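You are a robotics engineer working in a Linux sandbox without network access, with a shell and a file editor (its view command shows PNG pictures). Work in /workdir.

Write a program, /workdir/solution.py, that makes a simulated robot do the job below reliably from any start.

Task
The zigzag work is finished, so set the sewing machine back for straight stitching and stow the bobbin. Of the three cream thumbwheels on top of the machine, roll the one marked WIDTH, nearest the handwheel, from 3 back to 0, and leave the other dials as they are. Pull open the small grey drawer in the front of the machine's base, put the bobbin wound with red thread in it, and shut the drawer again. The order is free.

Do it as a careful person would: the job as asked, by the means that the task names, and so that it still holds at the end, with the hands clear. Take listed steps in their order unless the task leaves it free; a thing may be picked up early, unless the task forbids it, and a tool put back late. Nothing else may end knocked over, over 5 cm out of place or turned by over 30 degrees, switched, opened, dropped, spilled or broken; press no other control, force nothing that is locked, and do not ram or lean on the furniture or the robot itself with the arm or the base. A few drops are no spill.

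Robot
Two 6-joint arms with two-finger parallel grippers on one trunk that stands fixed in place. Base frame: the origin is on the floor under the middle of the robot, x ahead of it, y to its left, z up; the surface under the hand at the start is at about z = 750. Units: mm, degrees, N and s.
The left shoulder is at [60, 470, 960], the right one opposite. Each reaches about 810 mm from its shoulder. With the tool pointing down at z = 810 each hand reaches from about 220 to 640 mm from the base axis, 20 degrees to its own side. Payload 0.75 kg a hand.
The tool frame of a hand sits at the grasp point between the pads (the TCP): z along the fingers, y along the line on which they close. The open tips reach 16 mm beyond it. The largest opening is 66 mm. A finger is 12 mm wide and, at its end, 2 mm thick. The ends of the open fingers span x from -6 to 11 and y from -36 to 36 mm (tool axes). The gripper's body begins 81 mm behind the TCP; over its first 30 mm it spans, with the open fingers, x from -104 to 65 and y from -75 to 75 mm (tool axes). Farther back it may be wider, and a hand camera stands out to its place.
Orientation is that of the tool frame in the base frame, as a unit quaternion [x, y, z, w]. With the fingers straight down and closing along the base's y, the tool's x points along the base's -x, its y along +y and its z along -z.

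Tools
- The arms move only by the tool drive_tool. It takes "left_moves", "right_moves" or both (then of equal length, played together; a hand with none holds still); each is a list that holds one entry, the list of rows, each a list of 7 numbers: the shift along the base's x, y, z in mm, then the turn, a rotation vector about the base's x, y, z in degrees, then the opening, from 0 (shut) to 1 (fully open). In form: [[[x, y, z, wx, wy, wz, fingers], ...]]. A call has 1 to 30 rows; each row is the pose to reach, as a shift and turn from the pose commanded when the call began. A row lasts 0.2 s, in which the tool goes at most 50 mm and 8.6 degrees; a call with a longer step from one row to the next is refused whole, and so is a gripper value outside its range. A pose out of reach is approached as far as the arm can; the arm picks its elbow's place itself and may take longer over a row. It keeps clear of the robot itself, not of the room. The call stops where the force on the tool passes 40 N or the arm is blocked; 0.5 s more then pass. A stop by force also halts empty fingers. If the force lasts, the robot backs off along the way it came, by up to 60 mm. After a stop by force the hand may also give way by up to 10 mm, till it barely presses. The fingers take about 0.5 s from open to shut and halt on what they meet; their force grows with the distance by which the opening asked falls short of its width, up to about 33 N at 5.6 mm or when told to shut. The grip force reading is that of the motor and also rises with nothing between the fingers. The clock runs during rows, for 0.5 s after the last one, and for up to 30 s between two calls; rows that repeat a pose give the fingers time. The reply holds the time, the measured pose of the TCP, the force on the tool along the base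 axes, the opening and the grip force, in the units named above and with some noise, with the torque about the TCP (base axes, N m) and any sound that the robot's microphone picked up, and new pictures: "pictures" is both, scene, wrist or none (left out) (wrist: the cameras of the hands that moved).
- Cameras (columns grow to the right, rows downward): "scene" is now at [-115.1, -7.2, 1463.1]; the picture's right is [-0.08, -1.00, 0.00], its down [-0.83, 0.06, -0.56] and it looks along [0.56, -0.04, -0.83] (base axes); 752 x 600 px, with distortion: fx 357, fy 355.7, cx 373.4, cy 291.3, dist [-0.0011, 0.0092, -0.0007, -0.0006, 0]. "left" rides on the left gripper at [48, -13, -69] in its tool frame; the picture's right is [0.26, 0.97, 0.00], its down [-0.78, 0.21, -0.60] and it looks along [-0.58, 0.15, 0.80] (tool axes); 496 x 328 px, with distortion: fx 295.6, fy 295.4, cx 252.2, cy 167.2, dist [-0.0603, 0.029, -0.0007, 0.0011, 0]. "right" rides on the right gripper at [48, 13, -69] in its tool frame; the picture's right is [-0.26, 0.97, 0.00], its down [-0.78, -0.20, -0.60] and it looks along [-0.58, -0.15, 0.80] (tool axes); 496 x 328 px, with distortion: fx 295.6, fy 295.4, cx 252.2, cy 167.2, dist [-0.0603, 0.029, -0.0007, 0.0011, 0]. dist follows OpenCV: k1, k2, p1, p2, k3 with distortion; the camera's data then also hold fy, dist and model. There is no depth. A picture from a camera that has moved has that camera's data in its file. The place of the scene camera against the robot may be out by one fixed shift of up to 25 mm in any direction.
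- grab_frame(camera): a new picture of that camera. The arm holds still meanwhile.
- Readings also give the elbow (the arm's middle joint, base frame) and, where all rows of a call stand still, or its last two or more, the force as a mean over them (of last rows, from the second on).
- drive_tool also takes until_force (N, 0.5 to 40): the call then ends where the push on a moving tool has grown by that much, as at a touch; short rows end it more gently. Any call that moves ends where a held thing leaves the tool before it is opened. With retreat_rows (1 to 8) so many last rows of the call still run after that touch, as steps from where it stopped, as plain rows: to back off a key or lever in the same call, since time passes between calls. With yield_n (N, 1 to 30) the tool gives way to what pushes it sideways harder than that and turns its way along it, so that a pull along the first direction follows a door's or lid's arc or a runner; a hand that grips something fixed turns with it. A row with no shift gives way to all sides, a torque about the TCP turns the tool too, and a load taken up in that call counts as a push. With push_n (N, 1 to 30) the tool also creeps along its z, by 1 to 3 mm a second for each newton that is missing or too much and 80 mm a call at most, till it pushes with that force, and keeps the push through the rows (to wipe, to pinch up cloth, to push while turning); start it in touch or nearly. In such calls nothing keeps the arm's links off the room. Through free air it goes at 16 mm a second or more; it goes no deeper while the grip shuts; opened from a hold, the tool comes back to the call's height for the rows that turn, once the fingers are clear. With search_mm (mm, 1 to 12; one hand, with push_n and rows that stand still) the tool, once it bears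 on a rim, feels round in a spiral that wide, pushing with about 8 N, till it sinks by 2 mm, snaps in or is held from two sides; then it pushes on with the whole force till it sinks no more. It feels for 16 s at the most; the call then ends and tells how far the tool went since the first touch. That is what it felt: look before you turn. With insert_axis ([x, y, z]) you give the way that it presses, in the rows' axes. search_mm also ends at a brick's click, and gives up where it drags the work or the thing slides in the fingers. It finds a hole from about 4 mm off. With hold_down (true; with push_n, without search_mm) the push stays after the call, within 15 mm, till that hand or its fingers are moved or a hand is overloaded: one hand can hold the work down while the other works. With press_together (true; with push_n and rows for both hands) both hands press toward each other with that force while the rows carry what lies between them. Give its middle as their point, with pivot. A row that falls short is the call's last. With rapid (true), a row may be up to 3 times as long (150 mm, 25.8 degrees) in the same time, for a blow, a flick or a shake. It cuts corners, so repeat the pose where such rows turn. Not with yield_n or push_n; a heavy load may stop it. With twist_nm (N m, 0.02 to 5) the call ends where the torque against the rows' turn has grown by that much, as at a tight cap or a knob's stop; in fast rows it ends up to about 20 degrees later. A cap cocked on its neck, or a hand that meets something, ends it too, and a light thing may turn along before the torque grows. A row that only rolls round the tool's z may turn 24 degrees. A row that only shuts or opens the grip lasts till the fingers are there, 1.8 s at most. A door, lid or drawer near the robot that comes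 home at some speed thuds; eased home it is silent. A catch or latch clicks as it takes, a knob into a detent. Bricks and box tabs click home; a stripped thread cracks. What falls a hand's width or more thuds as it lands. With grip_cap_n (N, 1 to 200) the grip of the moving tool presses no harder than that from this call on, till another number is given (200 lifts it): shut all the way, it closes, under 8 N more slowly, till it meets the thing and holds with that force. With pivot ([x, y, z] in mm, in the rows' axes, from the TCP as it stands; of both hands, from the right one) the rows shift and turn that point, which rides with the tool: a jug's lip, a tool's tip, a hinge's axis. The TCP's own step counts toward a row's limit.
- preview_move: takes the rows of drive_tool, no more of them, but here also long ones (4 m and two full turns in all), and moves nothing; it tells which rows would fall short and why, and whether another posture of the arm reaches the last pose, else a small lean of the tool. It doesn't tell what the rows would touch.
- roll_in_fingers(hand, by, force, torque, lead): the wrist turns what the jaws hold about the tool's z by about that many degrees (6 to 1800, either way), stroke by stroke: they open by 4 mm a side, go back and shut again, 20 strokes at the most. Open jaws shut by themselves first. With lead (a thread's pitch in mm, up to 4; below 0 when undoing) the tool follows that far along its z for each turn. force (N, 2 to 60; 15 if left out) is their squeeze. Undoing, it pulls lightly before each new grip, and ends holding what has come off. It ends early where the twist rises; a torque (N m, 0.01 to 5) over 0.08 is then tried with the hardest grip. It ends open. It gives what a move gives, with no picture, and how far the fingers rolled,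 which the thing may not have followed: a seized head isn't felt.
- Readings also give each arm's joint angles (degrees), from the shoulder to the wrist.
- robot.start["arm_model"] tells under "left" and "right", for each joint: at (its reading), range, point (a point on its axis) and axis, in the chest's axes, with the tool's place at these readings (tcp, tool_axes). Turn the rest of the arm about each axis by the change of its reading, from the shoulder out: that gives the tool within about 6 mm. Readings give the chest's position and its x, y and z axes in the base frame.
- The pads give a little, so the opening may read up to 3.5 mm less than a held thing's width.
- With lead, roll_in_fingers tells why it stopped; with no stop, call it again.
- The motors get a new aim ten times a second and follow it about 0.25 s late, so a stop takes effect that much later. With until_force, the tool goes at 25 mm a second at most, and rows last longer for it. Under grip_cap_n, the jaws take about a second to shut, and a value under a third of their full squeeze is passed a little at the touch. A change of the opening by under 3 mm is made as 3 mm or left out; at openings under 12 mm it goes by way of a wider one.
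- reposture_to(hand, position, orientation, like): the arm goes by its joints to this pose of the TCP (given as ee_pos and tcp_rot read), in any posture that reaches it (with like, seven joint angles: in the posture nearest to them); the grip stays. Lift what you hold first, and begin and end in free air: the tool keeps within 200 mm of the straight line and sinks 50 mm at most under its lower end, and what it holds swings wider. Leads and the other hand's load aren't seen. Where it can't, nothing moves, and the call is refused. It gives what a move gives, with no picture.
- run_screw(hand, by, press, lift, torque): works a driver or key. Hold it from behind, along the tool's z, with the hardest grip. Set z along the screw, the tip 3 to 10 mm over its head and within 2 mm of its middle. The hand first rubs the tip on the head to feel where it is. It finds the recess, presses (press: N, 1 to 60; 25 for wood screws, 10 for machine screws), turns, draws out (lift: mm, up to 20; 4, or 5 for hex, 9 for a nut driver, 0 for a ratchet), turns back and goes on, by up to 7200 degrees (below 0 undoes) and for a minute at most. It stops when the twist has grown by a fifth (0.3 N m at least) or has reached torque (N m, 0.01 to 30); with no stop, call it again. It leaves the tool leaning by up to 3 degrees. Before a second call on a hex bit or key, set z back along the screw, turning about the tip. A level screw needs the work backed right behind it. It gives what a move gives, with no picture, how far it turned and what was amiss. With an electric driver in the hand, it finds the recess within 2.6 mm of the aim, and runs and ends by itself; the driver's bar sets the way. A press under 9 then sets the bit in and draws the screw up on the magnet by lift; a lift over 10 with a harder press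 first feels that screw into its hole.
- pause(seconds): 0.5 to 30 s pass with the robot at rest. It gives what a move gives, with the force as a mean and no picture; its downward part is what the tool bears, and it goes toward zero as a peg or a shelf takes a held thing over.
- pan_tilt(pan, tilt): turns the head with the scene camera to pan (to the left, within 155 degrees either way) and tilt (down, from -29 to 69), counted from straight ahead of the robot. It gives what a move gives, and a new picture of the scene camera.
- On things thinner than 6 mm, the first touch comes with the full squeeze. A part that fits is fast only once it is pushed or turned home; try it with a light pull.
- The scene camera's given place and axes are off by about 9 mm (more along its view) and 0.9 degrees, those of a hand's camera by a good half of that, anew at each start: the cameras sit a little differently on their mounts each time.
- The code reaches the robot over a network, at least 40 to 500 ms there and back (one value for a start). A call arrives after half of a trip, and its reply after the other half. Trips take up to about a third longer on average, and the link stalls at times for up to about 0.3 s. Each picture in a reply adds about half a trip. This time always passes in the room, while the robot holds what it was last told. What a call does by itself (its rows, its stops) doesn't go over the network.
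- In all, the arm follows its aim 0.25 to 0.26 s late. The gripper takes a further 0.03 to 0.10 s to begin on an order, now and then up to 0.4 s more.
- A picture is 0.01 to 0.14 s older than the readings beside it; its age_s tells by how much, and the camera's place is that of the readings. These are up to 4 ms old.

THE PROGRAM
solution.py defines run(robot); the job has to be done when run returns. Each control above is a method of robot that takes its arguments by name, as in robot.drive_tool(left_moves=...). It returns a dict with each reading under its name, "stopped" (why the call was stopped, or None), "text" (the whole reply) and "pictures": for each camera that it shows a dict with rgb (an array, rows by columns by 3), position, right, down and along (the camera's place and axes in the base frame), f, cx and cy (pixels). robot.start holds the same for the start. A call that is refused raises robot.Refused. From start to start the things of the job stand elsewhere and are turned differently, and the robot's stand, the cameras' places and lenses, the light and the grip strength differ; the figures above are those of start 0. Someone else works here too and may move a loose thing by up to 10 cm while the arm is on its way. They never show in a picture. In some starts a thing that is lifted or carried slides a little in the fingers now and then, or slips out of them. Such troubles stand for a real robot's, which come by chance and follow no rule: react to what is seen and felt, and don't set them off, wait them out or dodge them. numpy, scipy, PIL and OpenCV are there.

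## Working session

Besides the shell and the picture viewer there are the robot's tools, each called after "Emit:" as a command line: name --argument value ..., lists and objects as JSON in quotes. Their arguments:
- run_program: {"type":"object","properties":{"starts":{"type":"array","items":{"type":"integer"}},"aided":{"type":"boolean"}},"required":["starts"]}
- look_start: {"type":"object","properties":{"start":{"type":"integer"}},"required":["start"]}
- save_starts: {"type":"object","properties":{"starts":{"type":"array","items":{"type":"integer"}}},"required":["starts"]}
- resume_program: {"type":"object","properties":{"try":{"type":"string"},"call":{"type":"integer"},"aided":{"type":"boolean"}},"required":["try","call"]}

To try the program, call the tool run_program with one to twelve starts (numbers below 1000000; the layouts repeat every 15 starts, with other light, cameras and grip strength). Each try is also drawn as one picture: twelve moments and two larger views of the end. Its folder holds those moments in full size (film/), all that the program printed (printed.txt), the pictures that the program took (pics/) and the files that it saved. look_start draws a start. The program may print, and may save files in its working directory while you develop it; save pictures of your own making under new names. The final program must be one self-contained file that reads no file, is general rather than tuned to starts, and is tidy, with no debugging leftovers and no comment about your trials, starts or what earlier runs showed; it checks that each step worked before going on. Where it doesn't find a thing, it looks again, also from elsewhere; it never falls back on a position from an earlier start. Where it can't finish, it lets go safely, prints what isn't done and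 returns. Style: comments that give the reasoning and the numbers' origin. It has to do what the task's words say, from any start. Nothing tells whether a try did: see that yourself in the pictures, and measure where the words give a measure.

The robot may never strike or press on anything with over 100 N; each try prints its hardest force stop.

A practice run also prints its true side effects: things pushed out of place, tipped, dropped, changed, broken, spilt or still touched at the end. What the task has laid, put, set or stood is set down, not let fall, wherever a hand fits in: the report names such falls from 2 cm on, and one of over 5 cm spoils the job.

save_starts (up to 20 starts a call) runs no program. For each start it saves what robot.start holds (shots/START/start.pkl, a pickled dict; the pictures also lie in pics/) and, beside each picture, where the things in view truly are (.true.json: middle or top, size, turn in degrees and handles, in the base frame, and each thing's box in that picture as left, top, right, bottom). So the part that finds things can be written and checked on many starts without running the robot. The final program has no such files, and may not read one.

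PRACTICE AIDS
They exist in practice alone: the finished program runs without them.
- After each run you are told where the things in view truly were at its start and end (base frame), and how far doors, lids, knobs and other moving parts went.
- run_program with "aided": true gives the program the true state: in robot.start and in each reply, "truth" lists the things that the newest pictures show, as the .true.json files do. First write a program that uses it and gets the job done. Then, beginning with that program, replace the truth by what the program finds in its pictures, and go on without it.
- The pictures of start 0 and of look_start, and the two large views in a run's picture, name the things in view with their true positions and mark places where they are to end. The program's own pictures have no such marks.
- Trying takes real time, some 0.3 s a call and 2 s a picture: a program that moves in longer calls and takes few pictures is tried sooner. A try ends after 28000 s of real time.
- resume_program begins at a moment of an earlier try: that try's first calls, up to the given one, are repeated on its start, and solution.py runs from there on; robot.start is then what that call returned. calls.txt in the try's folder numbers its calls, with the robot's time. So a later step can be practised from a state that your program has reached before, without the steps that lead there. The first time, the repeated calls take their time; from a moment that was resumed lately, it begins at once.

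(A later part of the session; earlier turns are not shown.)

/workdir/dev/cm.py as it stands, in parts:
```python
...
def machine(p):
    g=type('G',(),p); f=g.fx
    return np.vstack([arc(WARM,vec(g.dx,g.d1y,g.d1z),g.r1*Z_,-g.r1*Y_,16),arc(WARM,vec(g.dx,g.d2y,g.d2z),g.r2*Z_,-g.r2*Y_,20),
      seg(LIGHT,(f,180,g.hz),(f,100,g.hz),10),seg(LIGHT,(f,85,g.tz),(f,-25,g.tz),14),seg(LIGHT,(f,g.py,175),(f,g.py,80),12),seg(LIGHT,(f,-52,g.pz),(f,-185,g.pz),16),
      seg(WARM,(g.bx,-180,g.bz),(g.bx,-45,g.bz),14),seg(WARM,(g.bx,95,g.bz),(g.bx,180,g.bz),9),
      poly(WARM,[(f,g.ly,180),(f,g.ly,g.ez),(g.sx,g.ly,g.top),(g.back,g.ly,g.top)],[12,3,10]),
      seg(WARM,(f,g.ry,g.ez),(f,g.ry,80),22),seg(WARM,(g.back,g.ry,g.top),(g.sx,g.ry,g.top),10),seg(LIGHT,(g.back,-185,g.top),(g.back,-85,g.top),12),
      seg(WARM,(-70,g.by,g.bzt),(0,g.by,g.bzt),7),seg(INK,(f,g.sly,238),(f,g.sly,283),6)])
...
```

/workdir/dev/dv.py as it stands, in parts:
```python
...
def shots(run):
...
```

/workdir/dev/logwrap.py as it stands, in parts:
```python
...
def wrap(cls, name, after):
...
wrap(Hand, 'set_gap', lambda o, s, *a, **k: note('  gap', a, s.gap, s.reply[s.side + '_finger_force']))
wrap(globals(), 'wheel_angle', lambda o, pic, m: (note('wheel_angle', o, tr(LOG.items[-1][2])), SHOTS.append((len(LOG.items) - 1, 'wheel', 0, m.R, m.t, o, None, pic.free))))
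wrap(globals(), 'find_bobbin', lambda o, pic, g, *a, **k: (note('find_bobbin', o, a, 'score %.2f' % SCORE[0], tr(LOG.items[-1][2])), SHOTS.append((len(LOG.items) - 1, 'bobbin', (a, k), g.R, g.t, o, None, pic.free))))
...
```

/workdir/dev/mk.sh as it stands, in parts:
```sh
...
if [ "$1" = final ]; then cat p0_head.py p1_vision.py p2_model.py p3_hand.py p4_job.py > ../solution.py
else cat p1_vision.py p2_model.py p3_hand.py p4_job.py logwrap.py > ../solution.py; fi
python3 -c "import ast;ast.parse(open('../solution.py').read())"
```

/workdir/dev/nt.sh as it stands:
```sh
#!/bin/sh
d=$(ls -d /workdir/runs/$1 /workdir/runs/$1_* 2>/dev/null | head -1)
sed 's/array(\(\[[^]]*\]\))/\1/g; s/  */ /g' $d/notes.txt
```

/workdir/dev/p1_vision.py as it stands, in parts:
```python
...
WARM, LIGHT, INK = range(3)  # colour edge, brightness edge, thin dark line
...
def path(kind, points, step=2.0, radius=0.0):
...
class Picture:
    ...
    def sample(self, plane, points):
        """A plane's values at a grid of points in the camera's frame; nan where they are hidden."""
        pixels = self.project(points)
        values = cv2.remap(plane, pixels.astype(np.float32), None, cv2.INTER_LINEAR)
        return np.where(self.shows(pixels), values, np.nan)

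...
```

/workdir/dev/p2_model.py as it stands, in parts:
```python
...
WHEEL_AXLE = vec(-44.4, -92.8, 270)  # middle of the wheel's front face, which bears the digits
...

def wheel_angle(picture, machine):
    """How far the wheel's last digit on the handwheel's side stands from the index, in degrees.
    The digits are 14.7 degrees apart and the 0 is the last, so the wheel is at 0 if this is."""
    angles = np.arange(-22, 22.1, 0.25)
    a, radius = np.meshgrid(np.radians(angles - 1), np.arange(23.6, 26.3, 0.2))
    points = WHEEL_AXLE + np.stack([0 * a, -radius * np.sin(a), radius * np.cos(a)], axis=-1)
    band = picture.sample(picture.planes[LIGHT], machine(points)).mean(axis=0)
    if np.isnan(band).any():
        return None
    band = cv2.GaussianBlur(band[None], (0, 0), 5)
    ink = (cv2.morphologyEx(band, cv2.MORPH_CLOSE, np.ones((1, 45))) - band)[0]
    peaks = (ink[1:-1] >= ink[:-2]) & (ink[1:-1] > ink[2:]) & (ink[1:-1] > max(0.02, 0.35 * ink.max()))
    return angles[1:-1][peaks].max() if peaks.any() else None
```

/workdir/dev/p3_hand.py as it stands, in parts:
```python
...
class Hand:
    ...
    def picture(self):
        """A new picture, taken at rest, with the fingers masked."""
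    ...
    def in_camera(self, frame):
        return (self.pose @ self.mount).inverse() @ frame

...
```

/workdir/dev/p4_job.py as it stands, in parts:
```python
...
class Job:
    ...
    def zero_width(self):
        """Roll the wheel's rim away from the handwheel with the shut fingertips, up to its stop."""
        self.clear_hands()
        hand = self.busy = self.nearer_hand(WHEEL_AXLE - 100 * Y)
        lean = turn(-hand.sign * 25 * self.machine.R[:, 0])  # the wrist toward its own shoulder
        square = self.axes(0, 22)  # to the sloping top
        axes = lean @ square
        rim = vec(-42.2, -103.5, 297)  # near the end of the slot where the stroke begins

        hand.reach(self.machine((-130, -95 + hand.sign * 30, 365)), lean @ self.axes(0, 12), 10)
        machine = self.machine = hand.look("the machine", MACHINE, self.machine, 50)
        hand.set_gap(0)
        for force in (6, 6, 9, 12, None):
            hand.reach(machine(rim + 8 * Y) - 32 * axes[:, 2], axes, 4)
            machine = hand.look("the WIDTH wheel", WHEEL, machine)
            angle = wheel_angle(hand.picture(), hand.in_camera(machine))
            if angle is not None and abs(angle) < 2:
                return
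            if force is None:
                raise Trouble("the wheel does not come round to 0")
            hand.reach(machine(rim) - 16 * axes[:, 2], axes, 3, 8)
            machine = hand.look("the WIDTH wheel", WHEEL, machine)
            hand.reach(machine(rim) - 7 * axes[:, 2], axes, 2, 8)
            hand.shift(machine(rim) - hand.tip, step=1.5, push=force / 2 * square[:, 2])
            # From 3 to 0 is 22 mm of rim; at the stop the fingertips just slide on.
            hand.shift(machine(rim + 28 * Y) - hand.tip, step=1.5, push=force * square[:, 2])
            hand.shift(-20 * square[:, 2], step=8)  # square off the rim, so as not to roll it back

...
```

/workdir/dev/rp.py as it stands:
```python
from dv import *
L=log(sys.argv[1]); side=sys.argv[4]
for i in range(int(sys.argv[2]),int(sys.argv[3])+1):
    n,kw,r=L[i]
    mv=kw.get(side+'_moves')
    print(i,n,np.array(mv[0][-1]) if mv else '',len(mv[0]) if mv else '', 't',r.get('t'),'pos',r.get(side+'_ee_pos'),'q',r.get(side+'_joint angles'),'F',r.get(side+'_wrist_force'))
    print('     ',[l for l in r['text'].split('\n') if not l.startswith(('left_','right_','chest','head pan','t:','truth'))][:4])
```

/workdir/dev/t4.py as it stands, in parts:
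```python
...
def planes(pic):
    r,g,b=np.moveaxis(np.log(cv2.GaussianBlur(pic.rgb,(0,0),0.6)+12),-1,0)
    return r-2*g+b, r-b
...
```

Emit:
run_program --starts '[0,1,14,23]' --aided true

```text
start 0: the program ran to its end; ended at 478 s after 197 calls; force stops 0; side effects: none; picture: runs/021_start0/film.png
truly, at the start (base frame, mm): stitch width dial middle [409.0, -93.0, 1020.0], turned to 43.8 degrees (shut 0.0, open 88.0); accessory drawer middle [416.0, 25.0, 778.0], slid to 0.0 (shut 0.0, open 95.0); bobbin middle [399.0, 322.0, 756.0], turned 144.0 degrees; handwheel middle [454.0, -203.0, 987.0], turned to -0.0 degrees (shut 0.0, open 360.0); sewing pedal middle [399.0, -400.0, 787.0], turned to -0.0 degrees (shut 0.0, open 12.0); winder spindle middle [444.0, -112.0, 1054.0], turned to 0.0 degrees (shut 0.0, open 360.0); thread tension dial middle [408.0, 105.0, 1020.0], turned to 41.1 degrees (shut 0.0, open 110.0); foot control middle [400.0, -400.0, 763.0], turned -90.0 degrees; stitch length dial middle [381.0, -90.0, 984.0], turned to 100.0 degrees (shut 0.0, open 200.0); power switch middle [435.0, -196.0, 855.0], slid to -0.0 (shut 0.0, open 9.0); stitch selector dial middle [381.0, -121.0, 904.0], turned to 60.0 degrees (shut 0.0, open 180.0); felt pen middle [239.0, 650.0, 756.0], turned -90.0 degrees
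truly, at the end (base frame, mm): stitch width dial middle [409.0, -93.0, 1020.0], turned to -0.0 degrees (shut 0.0, open 88.0); accessory drawer middle [416.0, 24.0, 778.0], slid to 0.0 (shut 0.0, open 95.0); handwheel middle [455.0, -203.0, 987.0], turned to 0.0 degrees (shut 0.0, open 360.0); sewing pedal middle [399.0, -400.0, 787.0], turned to -0.0 degrees (shut 0.0, open 12.0); winder spindle middle [444.0, -113.0, 1054.0], turned to -0.0 degrees (shut 0.0, open 360.0); thread tension dial middle [408.0, 104.0, 1020.0], turned to 41.1 degrees (shut 0.0, open 110.0); foot control middle [400.0, -400.0, 763.0], turned -90.0 degrees; stitch length dial middle [381.0, -91.0, 984.0], turned to 100.0 degrees (shut 0.0, open 200.0); power switch middle [436.0, -196.0, 855.0], slid to -0.0 (shut 0.0, open 9.0); stitch selector dial middle [381.0, -122.0, 904.0], turned to 60.0 degrees (shut 0.0, open 180.0); felt pen middle [239.0, 650.0, 756.0], turned -90.0 degrees
truly, parts that move: stitch width dial turns from 0 (shut) to 88 (open) degrees: 43.8 at the start, 0 to 43.8 on the way, -0 at the end; accessory drawer slides from 0 (shut) to 95 (open) mm: 0 at the start, 0 to 90.1 on the way, 0 at the end; handwheel turns from 0 (shut) to 360 (open) degrees: -0 at the start, -0 to -0 on the way, 0 at the end; sewing pedal turns from 0 (shut) to 12 (open) degrees: -0 at the start, -0 to -0 on the way, -0 at the end; winder spindle turns from 0 (shut) to 360 (open) degrees: 0 at the start, 0 to 0 on the way, -0 at the end; thread tension dial turns from 0 (shut) to 110 (open) degrees: 41.1 at the start, 41.1 to 41.1 on the way, 41.1 at the end; stitch length dial turns from 0 (shut) to 200 (open) degrees: 100 at the start, 100 to 100 on the way, 100 at the end; power switch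 slides from 0 (shut) to 9 (open) mm: -0 at the start, -0 to -0 on the way, -0 at the end

start 1: the program ran to its end; ended at 700 s after 285 calls; force stops 0; side effects: none; picture: runs/021_start1/film.png
truly, at the start (base frame, mm): stitch width dial middle [459.0, -93.0, 1020.0], turned to 43.8 degrees (shut 0.0, open 88.0); accessory drawer middle [466.0, 25.0, 778.0], slid to 0.0 (shut 0.0, open 95.0); bobbin middle [435.0, 315.0, 756.0], turned 24.0 degrees; handwheel middle [504.0, -203.0, 987.0], turned to -0.0 degrees (shut 0.0, open 360.0); sewing pedal middle [449.0, -400.0, 787.0], turned to -0.0 degrees (shut 0.0, open 12.0); winder spindle middle [494.0, -112.0, 1054.0], turned to 0.0 degrees (shut 0.0, open 360.0); thread tension dial middle [458.0, 105.0, 1020.0], turned to 41.1 degrees (shut 0.0, open 110.0); foot control middle [450.0, -400.0, 763.0], turned -90.0 degrees; stitch length dial middle [431.0, -90.0, 984.0], turned to 100.0 degrees (shut 0.0, open 200.0); felt pen middle [289.0, 650.0, 756.0], turned -90.0 degrees; pen cap middle [228.0, 650.0, 757.0], turned -90.0 degrees; stitch selector dial middle [431.0, -121.0, 904.0], turned to 60.0 degrees (shut 0.0, open 180.0)
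truly, at the end (base frame, mm): stitch width dial middle [459.0, -92.0, 1020.0], turned to -0.0 degrees (shut 0.0, open 88.0); accessory drawer middle [466.0, 25.0, 778.0], slid to 0.0 (shut 0.0, open 95.0); handwheel middle [505.0, -202.0, 987.0], turned to 0.0 degrees (shut 0.0, open 360.0); sewing pedal middle [449.0, -400.0, 787.0], turned to -0.0 degrees (shut 0.0, open 12.0); winder spindle middle [494.0, -112.0, 1054.0], turned to -0.0 degrees (shut 0.0, open 360.0); thread tension dial middle [459.0, 105.0, 1020.0], turned to 41.1 degrees (shut 0.0, open 110.0); foot control middle [450.0, -400.0, 763.0], turned -90.0 degrees; stitch length dial middle [431.0, -90.0, 984.0], turned to 100.0 degrees (shut 0.0, open 200.0); felt pen middle [289.0, 650.0, 756.0], turned -90.0 degrees; pen cap middle [228.0, 650.0, 757.0], turned -90.0 degrees
truly, parts that move: stitch width dial turns from 0 (shut) to 88 (open) degrees: 43.8 at the start, 0 to 43.8 on the way, -0 at the end; accessory drawer slides from 0 (shut) to 95 (open) mm: 0 at the start, 0 to 91.3 on the way, 0 at the end; handwheel turns from 0 (shut) to 360 (open) degrees: -0 at the start, -0 to -0 on the way, 0 at the end; sewing pedal turns from 0 (shut) to 12 (open) degrees: -0 at the start, -0 to -0 on the way, -0 at the end; winder spindle turns from 0 (shut) to 360 (open) degrees: 0 at the start, 0 to 0 on the way, -0 at the end; thread tension dial turns from 0 (shut) to 110 (open) degrees: 41.1 at the start, 41.1 to 41.1 on the way, 41.1 at the end; stitch length dial turns from 0 (shut) to 200 (open) degrees: 100 at the start, 100 to 100 on the way, 100 at the end; stitch selector dial turns from 0 (shut) to 180 (open) degrees: 60 at the start, 60 to 60 on the way, 60 at the end

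start 14: the program ran to its end; ended at 463 s after 209 calls; force stops 0; side effects: none; picture: runs/021_start14/film.png
truly, at the start (base frame, mm): stitch width dial middle [409.0, -43.0, 1020.0], turned to 43.8 degrees (shut 0.0, open 88.0); accessory drawer middle [416.0, 75.0, 778.0], slid to 0.0 (shut 0.0, open 95.0); bobbin middle [391.0, 367.0, 756.0], turned -128.0 degrees; thread take-up lever middle [391.0, 201.0, 1022.0], slid to 0.0 (shut 0.0, open 34.0); thread tension dial middle [408.0, 155.0, 1020.0], turned to 41.1 degrees (shut 0.0, open 110.0); needle position dial middle [408.0, 68.0, 1020.0], turned to 24.0 degrees (shut 0.0, open 48.0); spool cap middle [478.0, 48.0, 1042.0], turned -91.0 degrees; carrying handle middle [491.0, 58.0, 1040.0], turned to -0.0 degrees (shut 0.0, open 90.0); spool pin middle [478.0, 27.0, 1042.0], turned to -0.0 degrees (shut 0.0, open 80.0); thread spool middle [478.0, 16.0, 1041.0], turned -180.0 degrees; winder spindle middle [444.0, -62.0, 1054.0], turned to 0.0 degrees (shut 0.0, open 360.0); stitch length dial middle [381.0, -40.0, 984.0], turned to 100.0 degrees (shut 0.0, open 200.0); reverse lever middle [382.0, -23.0, 910.0], slid to -0.0 (shut 0.0, open 20.0); sewing machine middle [450.0, 50.0, 902.0], turned -90.0 degrees; presser foot middle [450.0, 191.0, 855.0], slid to 8.0 (shut 0.0, open 9.0); handwheel middle [454.0, -153.0, 987.0], turned to -0.0 degrees (shut 0.0, open 360.0)
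truly, at the end (base frame, mm): stitch width dial middle [409.0, -42.0, 1020.0], turned to -0.0 degrees (shut 0.0, open 88.0); accessory drawer middle [416.0, 75.0, 778.0], slid to 0.0 (shut 0.0, open 95.0); thread tension dial middle [408.0, 155.0, 1020.0], turned to 41.1 degrees (shut 0.0, open 110.0); handwheel middle [454.0, -152.0, 987.0], turned to 0.0 degrees (shut 0.0, open 360.0); sewing pedal middle [399.0, -350.0, 787.0], turned to -0.0 degrees (shut 0.0, open 12.0); foot control middle [400.0, -350.0, 763.0], turned -90.0 degrees; presser foot middle [450.0, 191.0, 855.0], slid to 8.0 (shut 0.0, open 9.0); needle position dial middle [409.0, 68.0, 1020.0], turned to 24.0 degrees (shut 0.0, open 48.0); winder spindle middle [444.0, -62.0, 1054.0], turned to 0.0 degrees (shut 0.0, open 360.0); bobbin cover middle [391.0, 191.0, 822.0], slid to 0.0 (shut 0.0, open 32.0)
truly, parts that move: stitch width dial turns from 0 (shut) to 88 (open) degrees: 43.8 at the start, 0 to 43.8 on the way, -0 at the end; accessory drawer slides from 0 (shut) to 95 (open) mm: 0 at the start, 0 to 84 on the way, 0 at the end; thread take-up lever slides from 0 (shut) to 34 (open) mm: 0 at the start, 0 to 0.1 on the way, 0.1 at the end; thread tension dial turns from 0 (shut) to 110 (open) degrees: 41.1 at the start, 41.1 to 41.1 on the way, 41.1 at the end; needle position dial turns from 0 (shut) to 48 (open) degrees: 24 at the start, 24 to 24 on the way, 24 at the end; carrying handle turns from 0 (shut) to 90 (open) degrees: -0 at the start, -0 to -0 on the way, -0 at the end; spool pin turns from 0 (shut) to 80 (open) degrees: -0 at the start, -0 to -0 on the way, -0 at the end; winder spindle turns from 0 (shut) to 360 (open) degrees: 0 at the start, 0 to 0 on the way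, 0 at the end

start 23: the program ran to its end; ended at 587 s after 212 calls; force stops 0; side effects: none; picture: runs/021_start23/film.png
truly, at the start (base frame, mm): stitch width dial middle [458.0, -193.0, 1020.0], turned to 43.8 degrees (shut 0.0, open 88.0); accessory drawer middle [466.0, -75.0, 778.0], slid to 0.0 (shut 0.0, open 95.0); bobbin middle [453.0, 279.0, 756.0], turned -11.0 degrees; winder spindle middle [493.0, -212.0, 1054.0], turned to 0.0 degrees (shut 0.0, open 360.0); bobbin winder middle [493.0, -212.0, 1045.0], slid to 0.0 (shut 0.0, open 7.0); stitch length dial middle [431.0, -190.0, 984.0], turned to 100.0 degrees (shut 0.0, open 200.0); needle position dial middle [458.0, -82.0, 1020.0], turned to 24.0 degrees (shut 0.0, open 48.0); thread spool middle [528.0, -134.0, 1041.0], turned -180.0 degrees; spool pin middle [528.0, -123.0, 1042.0], turned to -0.0 degrees (shut 0.0, open 80.0); spool cap middle [528.0, -103.0, 1042.0], turned -91.0 degrees; handwheel middle [504.0, -303.0, 987.0], turned to -0.0 degrees (shut 0.0, open 360.0); carrying handle middle [541.0, -93.0, 1040.0], turned to -0.0 degrees (shut 0.0, open 90.0); reverse lever middle [432.0, -173.0, 910.0], slid to -0.0 (shut 0.0, open 20.0); thread tension dial middle [458.0, 5.0, 1020.0], turned to 41.1 degrees (shut 0.0, open 110.0); stitch selector dial middle [431.0, -221.0, 904.0], turned to 60.0 degrees (shut 0.0, open 180.0); sewing machine middle [500.0, -100.0, 902.0], turned -90.0 degrees
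truly, at the end (base frame, mm): stitch width dial middle [459.0, -192.0, 1020.0], turned to -0.0 degrees (shut 0.0, open 88.0); accessory drawer middle [466.0, -75.0, 778.0], slid to -0.0 (shut 0.0, open 95.0); bobbin middle [476.0, -97.0, 776.0], turned -98.0 degrees; handwheel middle [505.0, -302.0, 987.0], turned to 0.0 degrees (shut 0.0, open 360.0); winder spindle middle [494.0, -212.0, 1054.0], turned to -0.0 degrees (shut 0.0, open 360.0); stitch length dial middle [431.0, -190.0, 984.0], turned to 100.0 degrees (shut 0.0, open 200.0); stitch selector dial middle [431.0, -221.0, 904.0], turned to 60.0 degrees (shut 0.0, open 180.0); sewing pedal middle [449.0, -500.0, 787.0], turned to -0.0 degrees (shut 0.0, open 12.0); reverse lever middle [432.0, -173.0, 910.0], slid to -0.0 (shut 0.0, open 20.0); felt pen middle [289.0, 550.0, 756.0], turned -90.0 degrees; thread spool middle [529.0, -133.0, 1041.0], turned -180.0 degrees; pen cap middle [228.0, 550.0, 757.0], turned -90.0 degrees; foot control middle [450.0, -500.0, 763.0], turned -90.0 degrees; spool pin middle [529.0, -123.0, 1042.0], turned to -0.0 degrees (shut 0.0, open 80.0); needle position dial middle [459.0, -82.0, 1020.0], turned to 24.0 degrees (shut 0.0, open 48.0); spool cap middle [529.0, -102.0, 1042.0], turned -89.0 degrees
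truly, parts that move: stitch width dial turns from 0 (shut) to 88 (open) degrees: 43.8 at the start, 0 to 43.8 on the way, -0 at the end; accessory drawer slides from 0 (shut) to 95 (open) mm: 0 at the start, 0 to 90.4 on the way, -0 at the end; winder spindle turns from 0 (shut) to 360 (open) degrees: 0 at the start, 0 to 0 on the way, -0 at the end; bobbin winder slides from 0 (shut) to 7 (open) mm: 0 at the start, 0 to 0 on the way, 0 at the end; stitch length dial turns from 0 (shut) to 200 (open) degrees: 100 at the start, 100 to 100 on the way, 100 at the end; needle position dial turns from 0 (shut) to 48 (open) degrees: 24 at the start, 24 to 24 on the way, 24 at the end; spool pin turns from 0 (shut) to 80 (open) degrees: -0 at the start, -0 to -0 on the way, -0 at the end; handwheel turns from 0 (shut) to 360 (open) degrees: -0 at the start, -0 to -0 on the way, 0 at the end
```

```bash
cd /workdir/dev && for s in 0 1 14 23; do echo "--- $s $(cat ../runs/021_start$s/printed.txt)"; ./nt.sh 021_start$s | grep -e TROUBLE -e '####' -e '!!' -e fetch_out -e 'cramped' -e bobbin_in_drawer -e '77, 0' | grep -v 'joints allow'| cut -c1-190; done; python3 cl.py 021_start0 8 | tail -12;  python3 cl.py 021_start1 8 | tail -12; python3 cl.py 021_start23 8 | tail
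```

```text
--- 0 
 56 #### FAULT move [-40, 218]
 71 stow_bobbin TROUBLE injected
 80 find_bobbin None ((77, 0), (52, 52), False) score 0.01 dial=-0.0 awer=90.1 bob=[408.0, 221.0, 756.0] t0
 80 == bobbin_in_drawer False pulled 89.7 t 185.2
102 == pick_axes [-42.2 221.4 0. ] {'cramped': True} -91 20 room 19
123 == fetch_out None pulled 0.0 t 295.7
175 find_bobbin [64.3 -0.7 0. ] ((77, 0), (52, 52), False) score 1.06 dial=-0.0 awer=84.2 bob=[344.0, 18.0, 776.0] t0
175 == bobbin_in_drawer True pulled 83.7 t 418.1
--- 1 
 53 #### FAULT move [-30, 232]
 66 stow_bobbin TROUBLE injected
 75 find_bobbin None ((77, 0), (52, 52), False) score 0.02 dial=-0.0 awer=84.5 bob=[468.0, 241.0, 756.0] t0
 75 == bobbin_in_drawer False pulled 84.7 t 176.7
 96 == pick_axes [-29.1 239.6 0. ] {'cramped': True} -104 20 room 25
117 == fetch_out None pulled 0.1 t 285.1
154 #### FAULT move [-98, 200]
160 stow_bobbin TROUBLE injected
169 find_bobbin None ((77, 0), (52, 52), False) score 0.00 dial=-0.0 awer=88.9 bob=[398.0, 200.0, 756.0] t0
169 == bobbin_in_drawer False pulled 88.8 t 407.5
190 == pick_axes [-102.3 200.7 0. ] {'cramped': True} -13 20 room 23
211 == fetch_out None pulled -0.4 t 518.2
263 find_bobbin [61.2 2.2 0. ] ((77, 0), (52, 52), False) score 0.95 dial=-0.0 awer=91.3 bob=[385.0, 20.0, 776.0] t0
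263 == bobbin_in_drawer True pulled 90.5 t 638.9
--- 14 
 58 #### FAULT slip [-150, -95, 70]
 65 stow_bobbin TROUBLE injected
 74 find_bobbin None ((77, 0), (52, 52), False) score 0.01 dial=-0.0 awer=84.0 bob=[298.0, -50.0, 756.0] t0
 74 == bobbin_in_drawer False pulled 85.1 t 156.3
 95 == pick_axes [-154.5 -100.2 0. ] {'cramped': True} -125 -20 room 15
116 == fetch_out None pulled 0.1 t 255.8
120 == pick_axes [-155.2 33. 0. ] {'cramped': True} 136 -20 room 25
137 == fetch_out None pulled 0.1 t 304.6
186 find_bobbin [68.5 -7.4 0. ] ((77, 0), (52, 52), False) score 1.14 dial=-0.0 awer=84.0 bob=[342.0, 64.0, 776.0] t0
186 == bobbin_in_drawer True pulled 84.4 t 406.4
--- 23 
 62 #### FAULT move [-60, 222]
 77 stow_bobbin TROUBLE injected
 86 find_bobbin None ((77, 0), (52, 52), False) score 0.00 dial=-0.0 awer=86.1 bob=[434.0, 127.0, 756.0] t0
 86 == bobbin_in_drawer False pulled 83.8 t 229.9
108 == pick_axes [-67.3 225.4 0. ] {'cramped': True} -88 20 room 24
129 == fetch_out None pulled -0.7 t 351.7
190 find_bobbin [ 63.6 -24.1 0. ] ((77, 0), (52, 52), False) score 0.85 dial=-0.0 awer=90.4 bob=[385.0, -97.0, 776.0] t0
190 == bobbin_in_drawer True pulled 87.8 t 521.0
    11 right -5.4 finger machine 1.0 [ -44. -109.  308.]
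    12 right -7.5 finger machine 1.0 [-41. -81. 306.]
    13 right -6.7 finger machine 0.05 [-46. -79. 320.]
    32 left 0.8 finger drawer 1.0 [-101.   24.   41.]
    34 left -1.3 finger drawer 0.65 [-183.   24.   40.]
    35 left -1.5 finger drawer 0.35 [-190.   24.   40.]
    36 left 0.2 finger drawer 0.05 [-198.   21.   41.]
    37 left 7.9 finger drawer 0.05 [-211.   20.   70.]
    139 left -0.2 finger drawer 1.0 [-100.   24.   40.]
    141 left -1.5 finger drawer 0.7 [-184.   24.   40.]
    142 left -0.6 finger drawer 0.05 [-188.   22.   39.]
    143 left 4.2 finger drawer 0.05 [-206.   21.   68.]
    39 left -1.4 finger drawer 0.6 [-187.   26.   35.]
    41 left 5.9 finger drawer 0.05 [-211.   22.   68.]
    105 right 2.1 bracket machine 1.0 [-153. -119.   37.]
    107 right -2.0 bracket machine 1.0 [-149. -113.   23.]
    109 right -2.0 bracket machine 0.05 [-149. -110.   19.]
    110 right -2.5 bracket machine 1.0 [-148. -109.   19.]
    111 right -2.5 bracket machine 0.05 [-148. -108.   30.]
    112 right -2.4 bracket machine 0.05 [-149.   21.   34.]
    152 left 3.8 finger drawer 1.0 [-103.   27.   37.]
    154 left -0.9 finger drawer 0.55 [-187.   26.   36.]
    156 left 5.1 finger drawer 0.05 [-211.   22.   69.]
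    181 left 6.0 cam machine 0.85 [-129.   14.   89.]
    35 right -1.4 finger drawer 1.0 [-98.  19.  38.]
    36 right -1.5 finger drawer 0.6 [-98.  18.  38.]
    37 right -1.4 finger drawer 1.0 [-183.   18.   38.]
    39 right -1.2 finger drawer 0.05 [-205.   20.   73.]
    88 right 7.8 bracket machine 0.1 [-194. -365.  417.]
    145 right -1.4 finger drawer 0.95 [-98.  20.  38.]
    146 right -1.5 finger drawer 0.1 [-97.  19.  38.]
    147 right -1.3 finger drawer 0.75 [-180.   18.   39.]
    148 right -0.7 finger drawer 1.0 [-186.   18.   39.]
    150 right -1.5 finger drawer 0.05 [-212.   18.   68.]
```

```bash
cd /workdir/dev && cat cl.py && for s in 0 1 14 23; do echo "-- $s"; python3 cl.py 021_start$s 8 | grep -v "finger drawer"; done
```

```text
# least clearance of the gripper model along the logged moves (readings, so some mm off)
import pickle,sys,glob
for f in ('p1_vision.py','p2_model.py','p3_hand.py','p4_job.py'): exec(open('/workdir/dev/'+f).read())
from scipy.spatial.transform import Slerp
def gripper(g):
    P={'finger':[p for s in (-1,1) for x0,x1 in ((-0.6,-26),(9.3,26)) for p in np.linspace((x0,s*(g/2+1.5),16),(x1,s*(g/2+27),-42),8)[2:]],
       'rail':[*itertools.product((-24,24),(-77,-40,0,40,77),(-76,-98))],'cam':[*itertools.product((65,),(-25,25),(-60,-80))],
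       'bracket':[*itertools.product((-108,),(-30,30),(-98,-140))],'wrist':[*itertools.product((-35,35),(-35,35),(-150,-200,-250))]}
    return {k:np.array(v,float) for k,v in P.items()}
lim=float(sys.argv[2]) if len(sys.argv)>2 else 12
for f in sorted(glob.glob('/workdir/runs/%s*/log.pkl'%sys.argv[1])):
    L=pickle.load(open(f,'rb')); print(f.split('/')[-2])
    d=[t for t in L[0][2]['truth'] if t['name']=='stitch width dial'][0]['centre']; org=vec(d[0]+41,d[1]+93,750); pull=0
    prev=L[0][2]
    for i,(n,kw,r) in enumerate(L):
        if 'left_ee_pos' not in r: continue
        for t in r.get('truth') or []:
            if t['name']=='accessory drawer' and 'now' in t: pull=t['now']
        h=HANDLE_SHUT-pull*X
        B={'machine':MACHINE_BOXES[:4]+org,'drawer':np.array([[h+(17,-65,-22),h+(20,65,23)],[h+(20,56,-22),h+(140,60,12.4)],[h+(20,-60,-22),h+(140,-56,12.4)]])+org,'plate':ROBOT_PLATE,'table':np.array([[(0,-2000,0),(2000,2000,750)]])}
        for s in ('left','right'):
            a,b=np.array(prev[s+'_ee_pos']),np.array(r[s+'_ee_pos'])
            if np.linalg.norm(a-b)<1: continue
            sl=Slerp([0,1],Rotation.from_quat([prev[s+'_tcp_rot'],r[s+'_tcp_rot']]))
            best=(1e9,)
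            G=gripper(r[s+'_opening'])
            for u in np.linspace(0.05,1,20):
                F=Frame(sl(u).as_matrix(),a+u*(b-a))
                for k,P in G.items():
                    for kb,bb in B.items():
                        if k=='finger' and kb=='table': continue
                        best=min(best,(round(room(F(P),bb),1),k,kb,round(u,2)))
            if best[0]<lim: print('   ',i,s,best[0],best[1],best[2],best[3],np.round(b-org))
        prev=r
-- 0
021_start0
    10 right -0.6 finger machine 1.0 [ -45. -112.  312.]
    11 right -5.4 finger machine 1.0 [ -44. -109.  308.]
    12 right -7.5 finger machine 1.0 [-41. -81. 306.]
    13 right -6.7 finger machine 0.05 [-46. -79. 320.]
-- 1
021_start1
    10 right 3.2 finger machine 1.0 [ -46. -110.  316.]
    11 right -3.9 finger machine 1.0 [ -44. -109.  309.]
    12 right -5.9 finger machine 1.0 [-45. -78. 307.]
    13 right -5.3 finger machine 0.05 [-49. -78. 320.]
021_start14
    11 right 6.8 finger machine 1.0 [ -45. -124.  319.]
    13 right 4.3 finger machine 1.0 [ -44. -121.  316.]
    14 right 2.7 finger machine 1.0 [ -41. -120.  315.]
    15 right 0.8 finger machine 1.0 [ -42. -120.  313.]
    16 right -6.5 finger machine 1.0 [ -41. -118.  306.]
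    17 right -8.9 finger machine 1.0 [-40. -89. 304.]
    18 right -8.3 finger machine 0.05 [-44. -89. 316.]
    19 right 5.0 finger machine 0.05 [ -51. -121.  339.]
    105 right 2.1 bracket machine 1.0 [-153. -119.   37.]
    107 right -2.0 bracket machine 1.0 [-149. -113.   23.]
    109 right -2.0 bracket machine 0.05 [-149. -110.   19.]
    110 right -2.5 bracket machine 1.0 [-148. -109.   19.]
    111 right -2.5 bracket machine 0.05 [-148. -108.   30.]
    112 right -2.4 bracket machine 0.05 [-149.   21.   34.]
    181 left 6.0 cam machine 0.85 [-129.   14.   89.]
-- 14
021_start14
    11 right 6.8 finger machine 1.0 [ -45. -124.  319.]
    13 right 4.3 finger machine 1.0 [ -44. -121.  316.]
    14 right 2.7 finger machine 1.0 [ -41. -120.  315.]
    15 right 0.8 finger machine 1.0 [ -42. -120.  313.]
    16 right -6.5 finger machine 1.0 [ -41. -118.  306.]
    17 right -8.9 finger machine 1.0 [-40. -89. 304.]
    18 right -8.3 finger machine 0.05 [-44. -89. 316.]
    19 right 5.0 finger machine 0.05 [ -51. -121.  339.]
    105 right 2.1 bracket machine 1.0 [-153. -119.   37.]
    107 right -2.0 bracket machine 1.0 [-149. -113.   23.]
    109 right -2.0 bracket machine 0.05 [-149. -110.   19.]
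    110 right -2.5 bracket machine 1.0 [-148. -109.   19.]
    111 right -2.5 bracket machine 0.05 [-148. -108.   30.]
    112 right -2.4 bracket machine 0.05 [-149.   21.   34.]
    181 left 6.0 cam machine 0.85 [-129.   14.   89.]
-- 23
021_start23
    12 right 6.4 finger machine 0.95 [ -45. -117.  319.]
    13 right -0.1 finger machine 1.0 [ -44. -117.  312.]
    14 right -5.4 finger machine 1.0 [ -44. -114.  307.]
    15 right -7.6 finger machine 1.0 [-41. -86. 305.]
    16 right -6.8 finger machine 0.05 [-45. -85. 321.]
    88 right 7.8 bracket machine 0.1 [-194. -365.  417.]
```

```bash
cd /workdir/dev && ./nt.sh 021_start23 | awk '$1>=83 && $1<=90' | cut -c1-200; python3 rp.py 021_start23 85 89 right | grep -v "^   " | cut -c1-260; for r in 019_start8 020_start23 021_start23; do python3 cl.py $r 25 | grep -v finger; done
```

```text
 83 shift r [ -14.6 187.5 -148.1] miss [-1.8 -0.5 -0.4] tip [ 290.3 -289.1 993.5] F [0.0, -1.0, 4.6] q4 [115.2, -46.2] 
 83 reach r [ 292.5 -288.5 993.9] err [-2.1 -0.6 -0.4] F [0.0, -1.0, 4.6] gap 66.0
 83 == gate None pulled 83.8 t 223.4
 83 == start_work None pulled 83.8 t 223.4
 83 reach r [ 290.3 -289.1 993.5] err [0. 0. 0.] F [0.0, -1.0, 4.6] gap 66.0
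 83 reach r [ 290.3 -289.1 993.5] err [0. 0. 0.] F [0.0, -1.0, 4.6] gap 66.0
 83 == back_off None pulled 83.8 t 223.4
 84 gap (66.0,) 66.0 0.1
 85 shift r [ 46.6 166.5 -132.9] miss [-1.2 -4. -3.8] tip [ 333.2 -122.7 855.6] F [-8.0, -11.2, 3.2] q4 [104.1, 22.3] 
 85 reach r [ 334.3 -118.2 859.4] err [-1.1 -4.5 -3.8] F [-8.0, -11.2, 3.2] gap 66.0
 86 find_bobbin None ((77, 0), (52, 52), False) score 0.00 dial=-0.0 awer=86.1 bob=[434.0, 127.0, 756.0] t0
 86 == bobbin_in_drawer False pulled 83.8 t 229.9
 87 shift r [-10.8 -6.2 48.4] miss [ 2.7 0.7 -4.1] tip [ 325.2 -127.8 900.1] F [2.4, 2.3, -8.1] q4 [102.5, 21.9] 
 87 reach r [ 322.6 -128.5 904.3] err [ 2.6 0.6 -4.1] F [2.4, 2.3, -8.1] gap 66.0
 87 reach r [ 324.6 -127.8 900.1] err [0.7 0. 0. ] F [2.4, 2.3, -8.1] gap 66.0
 87 == back_off None pulled 83.8 t 232.2
 88 shift r [ -20.9 -342.7 241.3] miss [0.4 5.1 8.6] tip [ 300.7 -464.7 1150.5] F [-9.7, 0.9, -12.6] q4 [87.2, 2.4] 
 88 reach r [ 300. -470. 1142.] err [0.7 5.3 8.5] F [-9.7, 0.9, -12.6] gap 66.0
 88 == clear_hands None pulled 83.8 t 237.4
 89 find 199 (150, 300, 0) agree 0.93 n 199
 89 find_bobbin [-67.3 225.4 0. ] ((-20, 50), (220, 600)) score 0.18 dial=-0.0 awer=86.1 bob=[434.0, 127.0, 756.0] t0
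 89 == clear_hands None pulled 83.8 t 238.9
 89 == spot_bobbin ([-67.3, 225.4, 0. ], True) pulled 83.8 t 238.9
 89 == pick_axes [-67.3 225.4 0. ] {} 52 -20 room -3
 89 == clear_hands None pulled 83.8 t 238.9
 90 shift r [ -15.1 180.7 -156.9] miss [-0.2 -1.9 -0.7] tip [ 292.1 -290.4 993.2] F [0.4, 0.2, 7.1] q4 [115.6, -46.3] 
 90 reach r [ 292.5 -288.5 993.9] err [-0.3 -1.9 -0.7] F [0.4, 0.2, 7.1] gap 66.0
 90 == gate None pulled 83.8 t 244.7
 90 == start_work None pulled 83.8 t 244.7
85 drive_tool [  46.8  167.5 -132.3   15.3   -0.1  -53.9    1. ] 13 t 228.7 pos [333.1, -122.2, 872.2] q [53.5, 18.0, 0.0, 104.1, -5.0, 46.9, 22.3] F [-8.0, -11.2, 3.2]
86 drive_tool [0. 0. 0. 0. 0. 0. 1.] 1 t 229.9 pos [333.3, -121.8, 872.4] q [53.5, 18.0, 0.0, 104.0, -5.0, 46.9, 22.3] F [-6.6, -10.7, 2.7]
87 drive_tool [-9.8 -4.9 61.4  1.4 -1.  -0.   1. ] 5 t 232.2 pos [325.2, -127.3, 916.7] q [54.0, 12.6, 0.0, 102.5, -4.5, 54.0, 21.9] F [2.4, 2.3, -8.1]
88 drive_tool [ -19.6 -344.8  231.    -5.2   15.5  -35.7    1. ] 20 t 237.4 pos [304.7, -464.9, 1166.6] q [0.5, -17.0, 0.0, 87.2, 0.8, 111.7, 2.4] F [-9.7, 0.9, -12.6]
89 pan_tilt   t 238.9 pos [304.8, -465.0, 1166.8] q [0.5, -17.0, 0.0, 87.1, 0.8, 111.7, 2.4] F [-6.4, 0.7, -8.5]
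019_start8
    28 right 13.9 cam machine 0.8 [-116.   14.   67.]
    64 left 22.6 bracket plate 1.0 [-168.  155.   37.]
    65 left 22.6 bracket plate 0.05 [-168.  150.   80.]
    76 right 17.1 bracket machine 1.0 [-167.  -23.  122.]
    78 right 17.5 bracket machine 0.05 [-176.  -26.  167.]
    79 right 9.8 bracket machine 0.1 [-196. -368.  414.]
    97 right 14.0 cam machine 1.0 [-118.   19.   71.]
    99 right 10.5 cam machine 0.15 [-129.   21.  121.]
    100 right 18.0 cam machine 0.05 [-184.   22.  145.]
    112 left 24.7 cam machine 1.0 [-160.   99.   20.]
    113 left 24.7 cam machine 0.05 [-160.   97.   20.]
    131 right 12.1 cam machine 0.95 [-117.   15.   72.]
    133 right 13.8 cam machine 0.05 [-117.   16.   42.]
    166 left 23.5 bracket plate 0.85 [-168.  151.   40.]
    179 right 13.5 bracket machine 1.0 [-166.  -20.  122.]
    182 right 20.7 bracket machine 0.05 [-212.   19.  101.]
    197 right 10.9 cam machine 1.0 [-116.   21.   74.]
    199 right 7.1 cam machine 0.15 [-127.   20.  120.]
    200 right 15.8 cam machine 0.05 [-183.   22.  148.]
020_start23
    31 right 24.6 cam machine 1.0 [-124.   12.  104.]
    32 right 23.5 cam machine 1.0 [-123.   13.  103.]
    33 right 14.0 cam machine 0.75 [-116.   14.   64.]
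    69 left 20.6 bracket plate 0.95 [-169.  156.   36.]
    70 left 20.6 bracket plate 0.05 [-169.  152.   84.]
    80 right 19.7 bracket machine 1.0 [-171.  -22.  123.]
    82 right 20.0 bracket machine 0.05 [-180.  -27.  169.]
    83 right 12.5 bracket machine 0.1 [-194. -365.  414.]
    106 right 7.7 cam machine 1.0 [-114.   20.   76.]
    107 right 7.9 cam machine 0.05 [-116.   18.   72.]
    109 right 9.2 cam machine 0.2 [-126.   16.  114.]
    110 right 16.0 cam machine 0.05 [-184.   17.  148.]
    124 right 7.8 bracket machine 0.85 [-199.   49.  177.]
    126 right 19.4 bracket machine 0.85 [-197.   53.  223.]
    127 right 24.6 bracket machine 0.05 [-194. -368.  416.]
    156 right 13.5 cam machine 0.8 [-115.   16.   67.]
    201 right 12.8 bracket machine 1.0 [-165.  -23.  123.]
    203 right 13.1 bracket machine 0.05 [-174.  -28.  167.]
    204 right 6.4 bracket machine 0.1 [-194. -365.  416.]
    215 left 21.9 rail machine 1.0 [-158.  125.   65.]
    225 left 17.7 rail machine 0.05 [-133.   12.   87.]
    230 left 6.4 cam machine 1.0 [-110.   12.   78.]
    231 left 7.4 cam machine 0.05 [-132.   13.   84.]
    238 right 13.1 bracket machine 1.0 [-166.  -22.  121.]
    241 right 20.2 bracket machine 0.05 [-213.   18.  104.]
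    257 right 10.5 cam machine 1.0 [-116.   20.   74.]
    258 right 8.9 cam machine 1.0 [-115.   21.   75.]
    259 right 5.8 cam machine 0.15 [-126.   21.  120.]
    260 right 14.1 cam machine 0.05 [-182.   22.  150.]
021_start23
    31 right 14.8 cam machine 0.8 [-116.   14.   65.]
    85 right 16.0 bracket machine 1.0 [-166.  -22.  122.]
    87 right 16.2 bracket machine 0.05 [-174.  -27.  167.]
    88 right 7.8 bracket machine 0.1 [-194. -365.  417.]
    106 right 10.4 cam machine 1.0 [-115.   21.   74.]
    107 right 10.6 cam machine 0.05 [-117.   18.   68.]
    109 right 11.3 cam machine 0.25 [-127.   15.  109.]
    110 right 16.9 cam machine 0.05 [-183.   17.  149.]
    140 right 15.0 cam machine 0.85 [-116.   16.   67.]
    175 left 24.3 bracket plate 1.0 [-166.  138.   34.]
    176 left 24.4 bracket plate 0.05 [-164.  133.   79.]
    182 left 21.0 cam machine 0.1 [-135.   10.   84.]
    189 right 16.8 bracket machine 1.0 [-169.  -21.  124.]
    190 right 16.8 bracket machine 0.05 [-169.  -20.  124.]
    192 right 24.2 bracket machine 0.05 [-218.   16.  101.]
    206 right 13.5 cam machine 1.0 [-116.   22.   71.]
    207 right 12.3 cam machine 0.95 [-115.   22.   72.]
    208 right 8.3 cam machine 0.2 [-127.   20.  121.]
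    209 right 16.6 cam machine 0.05 [-182.   21.  146.]
```

```bash
cd /workdir/dev && cat > k2.py <<'E'
from dv import *
exec(open('p2_model.py').read())
import os
def ink(picture,machine):
    angles = np.arange(-22, 22.1, 0.25)
    a, radius = np.meshgrid(np.radians(angles - 1), np.arange(23.6, 26.3, 0.2))
    points = WHEEL_AXLE + np.stack([0 * a, -radius * np.sin(a), radius * np.cos(a)], axis=-1)
    band = picture.sample(picture.planes[LIGHT], machine(points)).mean(axis=0)
    band = cv2.GaussianBlur(band[None], (0, 0), 5)
    k=(cv2.morphologyEx(band, cv2.MORPH_CLOSE, np.ones((1, 45))) - band)[0]
    return [k[(angles>lo)&(angles<hi)].max() for lo,hi in ((-22,-7),(-7,7),(7,22))]
for d in sorted(glob.glob('/workdir/runs/01[89]_*')+glob.glob('/workdir/runs/021_*')):
    run=os.path.basename(d)
    print(run,' | '.join('%5.1f  %.3f %.3f %.3f'%(s['out'],*ink(s['pic'],s['pose'])) for s in shots(run) if s['kind']=='wheel'))
E
python3 k2.py
```

```text
018_start100  15.5  0.325 0.262 0.228 |   0.2  0.127 0.235 0.038
018_start101  15.0  0.305 0.290 0.248 |  -0.5  0.152 0.263 0.047
018_start102  15.2  0.266 0.251 0.183 |   0.0  0.121 0.185 0.030
018_start103  14.2  0.330 0.335 0.309 |  -0.8  0.187 0.266 0.047
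018_start104  15.5  0.355 0.348 0.291 |  -1.2  0.175 0.293 0.042
018_start105  15.0  0.223 0.212 0.221 |   0.0  0.112 0.201 0.041
018_start106  16.0  0.283 0.231 0.186 |   1.0  0.138 0.204 0.044
018_start107  15.2  0.254 0.258 0.195 |   0.0  0.118 0.211 0.053
018_start108  14.8  0.358 0.327 0.272 |  -0.8  0.145 0.285 0.051
018_start109  14.5  0.295 0.290 0.191 |   0.0  0.110 0.210 0.067
018_start110  15.0  0.217 0.203 0.126 |   0.0  0.098 0.187 0.055
018_start111  15.2  0.350 0.297 0.210 |   0.5  0.171 0.290 0.047
019_start0  14.5  0.242 0.258 0.211 |  -0.5  0.115 0.237 0.073
019_start1  15.5  0.344 0.297 0.207 |   0.0  0.174 0.248 0.047
019_start104  15.0  0.396 0.376 0.279 |  -0.8  0.175 0.350 0.045
019_start107  15.0  0.266 0.237 0.223 |  -0.2  0.114 0.229 0.046
019_start110  14.8  0.238 0.204 0.156 |   0.0  0.116 0.174 0.050
019_start4  14.8  0.321 0.255 0.207 |  -0.5  0.139 0.249 0.030
019_start8  14.8  0.330 0.296 0.255 |  -1.5  0.149 0.266 0.026
021_start0  15.0  0.273 0.263 0.175 |  -0.2  0.136 0.218 0.034
021_start1  15.8  0.321 0.304 0.252 |   0.0  0.138 0.273 0.039
021_start14  14.8  0.230 0.240 0.212 |   0.2  0.086 0.232 0.047
021_start23  15.5  0.269 0.286 0.201 |  -0.2  0.134 0.244 0.042
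```

```bash
cd /workdir/dev && python3 - <<'E'
s=open('p2_model.py').read()
i=s.index("def wheel_angle")
s=s[:i]+'''def wheel_at_zero(picture, machine):
    """Whether the 0 stands at the index.  The digits are 14.7 degrees apart.  Only the 0 has the
    thin 1, with about half of its own ink, on one side and a blank on the other."""
    angles = np.linspace(-22, 22, 177)
    a, radius = np.meshgrid(np.radians(angles - 1), np.arange(23.6, 26.3, 0.2))  # the ring of digits
    points = WHEEL_AXLE + np.stack([0 * a, -radius * np.sin(a), radius * np.cos(a)], axis=-1)
    band = picture.sample(picture.planes[LIGHT], machine(points)).mean(axis=0)
    if np.isnan(band).any():
        return False
    band = cv2.GaussianBlur(band[None], (0, 0), 5)  # each digit becomes one dark spot
    ink = (cv2.morphologyEx(band, cv2.MORPH_CLOSE, np.ones((1, 45))) - band)[0]
    one, zero, blank = ink.reshape(3, -1).max(axis=1)
    return abs(angles[ink.argmax()]) < 2.5 and zero > max(0.08, one / 0.85, blank / 0.45)
'''
open('p2_model.py','w').write(s)
s=open('p4_job.py').read()
s=s.replace("""            angle = wheel_angle(hand.picture(), hand.in_camera(machine))
            if angle is not None and abs(angle) < 2:
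""","""            if wheel_at_zero(hand.picture(), hand.in_camera(machine)):
""")
open('p4_job.py','w').write(s)
s=open('logwrap.py').read().replace("wrap(globals(), 'wheel_angle'","wrap(globals(), 'wheel_at_zero'"); open('logwrap.py','w').write(s)
E
cat > k3.py <<'E'
from dv import *
exec(open('p2_model.py').read())
import os
from collections import Counter
C=Counter()
for d in sorted(glob.glob('/workdir/runs/0*')):
    run=os.path.basename(d)
    if not os.path.exists(d+'/shots.pkl'): continue
    try: S=shots(run)
    except Exception as e: print(run,'skip'); continue
    for s in S:
        if s['kind']!='wheel': continue
        t=[t['now'] for t in s['reply'].get('truth') or [] if t['name']=='stitch width dial' and 'now' in t]
        C[(t[0] if t else 'u%d'%round(s['out']/14.7) if s['out'] is not None else None, bool(wheel_at_zero(s['pic'],s['pose'])))]+=1
print(C)
E
python3 k3.py
```

```text
Counter({(43.8, False): 47, (-0.0, True): 33, ('u1', False): 12, ('u0', True): 12, (0.1, True): 4, (42.9, False): 1, (-0.0, False): 1, (29.1, False): 1, (17.0, False): 1, (41.4, False): 1, (1.5, True): 1, (41.9, False): 1, (11.2, False): 1, (0.4, True): 1, (0.3, True): 1, (1.4, True): 1, (0.7, True): 1, (1.7, True): 1, (0.7, False): 1})
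```

```bash
cd /workdir/dev && cat >> k3.py <<'E'
exec(open('k2.py').read().split('for d in sorted')[0].split('import os')[1])
for d in sorted(glob.glob('/workdir/runs/0*')):
    run=os.path.basename(d)
    if not os.path.exists(d+'/shots.pkl'): continue
    for s in shots(run):
        if s['kind']!='wheel': continue
        t=[t['now'] for t in s['reply'].get('truth') or [] if t['name']=='stitch width dial' and 'now' in t]
        if t and (t[0]<2 and not wheel_at_zero(s['pic'],s['pose']) or 2<t[0]<40): print(run,s['i'],t,s['out'],['%.3f'%v for v in ink(s['pic'],s['pose'])])
E
python3 k3.py | tail -n +2
```

```text
010_start0 48 [-0.0] 0.25 ['0.185', '0.204', '0.049']
011_start1 35 [29.1] 14.0 ['0.259', '0.238', '0.120']
011_start2 36 [17.0] 18.0 ['0.273', '0.142', '0.216']
011_start5 96 [11.2] 11.25 ['0.224', '0.132', '0.225']
016_start9 17 [0.7] 0.5 ['0.185', '0.216', '0.026']
```

```bash
cd /workdir/dev && python3 - <<'E'
s=open('p2_model.py').read()
s=s.replace('''    """Whether the 0 stands at the index.  The digits are 14.7 degrees apart.  Only the 0 has the
    thin 1, with about half of its own ink, on one side and a blank on the other."""''','''    """Whether the 0 stands at the index.  The digits are 14.7 degrees apart.  The 0's neighbours,
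    the thin 1 and a blank, together have up to 1.15 times its ink; any other digit's 1.6 or more."""''')
s=s.replace('''    one, zero, blank = ink.reshape(3, -1).max(axis=1)
    return abs(angles[ink.argmax()]) < 2.5 and zero > max(0.08, one / 0.85, blank / 0.45)
''','''    before, at_index, after = ink.reshape(3, -1).max(axis=1)
    return abs(angles[ink.argmax()]) < 2.5 and at_index > max(0.08, (before + after) / 1.35)
''')
open('p2_model.py','w').write(s)
E
python3 k3.py
```

```text
Counter({(43.8, False): 47, (-0.0, True): 34, ('u1', False): 12, ('u0', True): 12, (0.1, True): 4, (0.7, True): 2, (42.9, False): 1, (29.1, False): 1, (17.0, False): 1, (41.4, False): 1, (1.5, True): 1, (41.9, False): 1, (11.2, False): 1, (0.4, True): 1, (0.3, True): 1, (1.4, True): 1, (1.7, True): 1})
011_start1 35 [29.1] 14.0 ['0.259', '0.238', '0.120']
011_start2 36 [17.0] 18.0 ['0.273', '0.142', '0.216']
011_start5 96 [11.2] 11.25 ['0.224', '0.132', '0.225']
```

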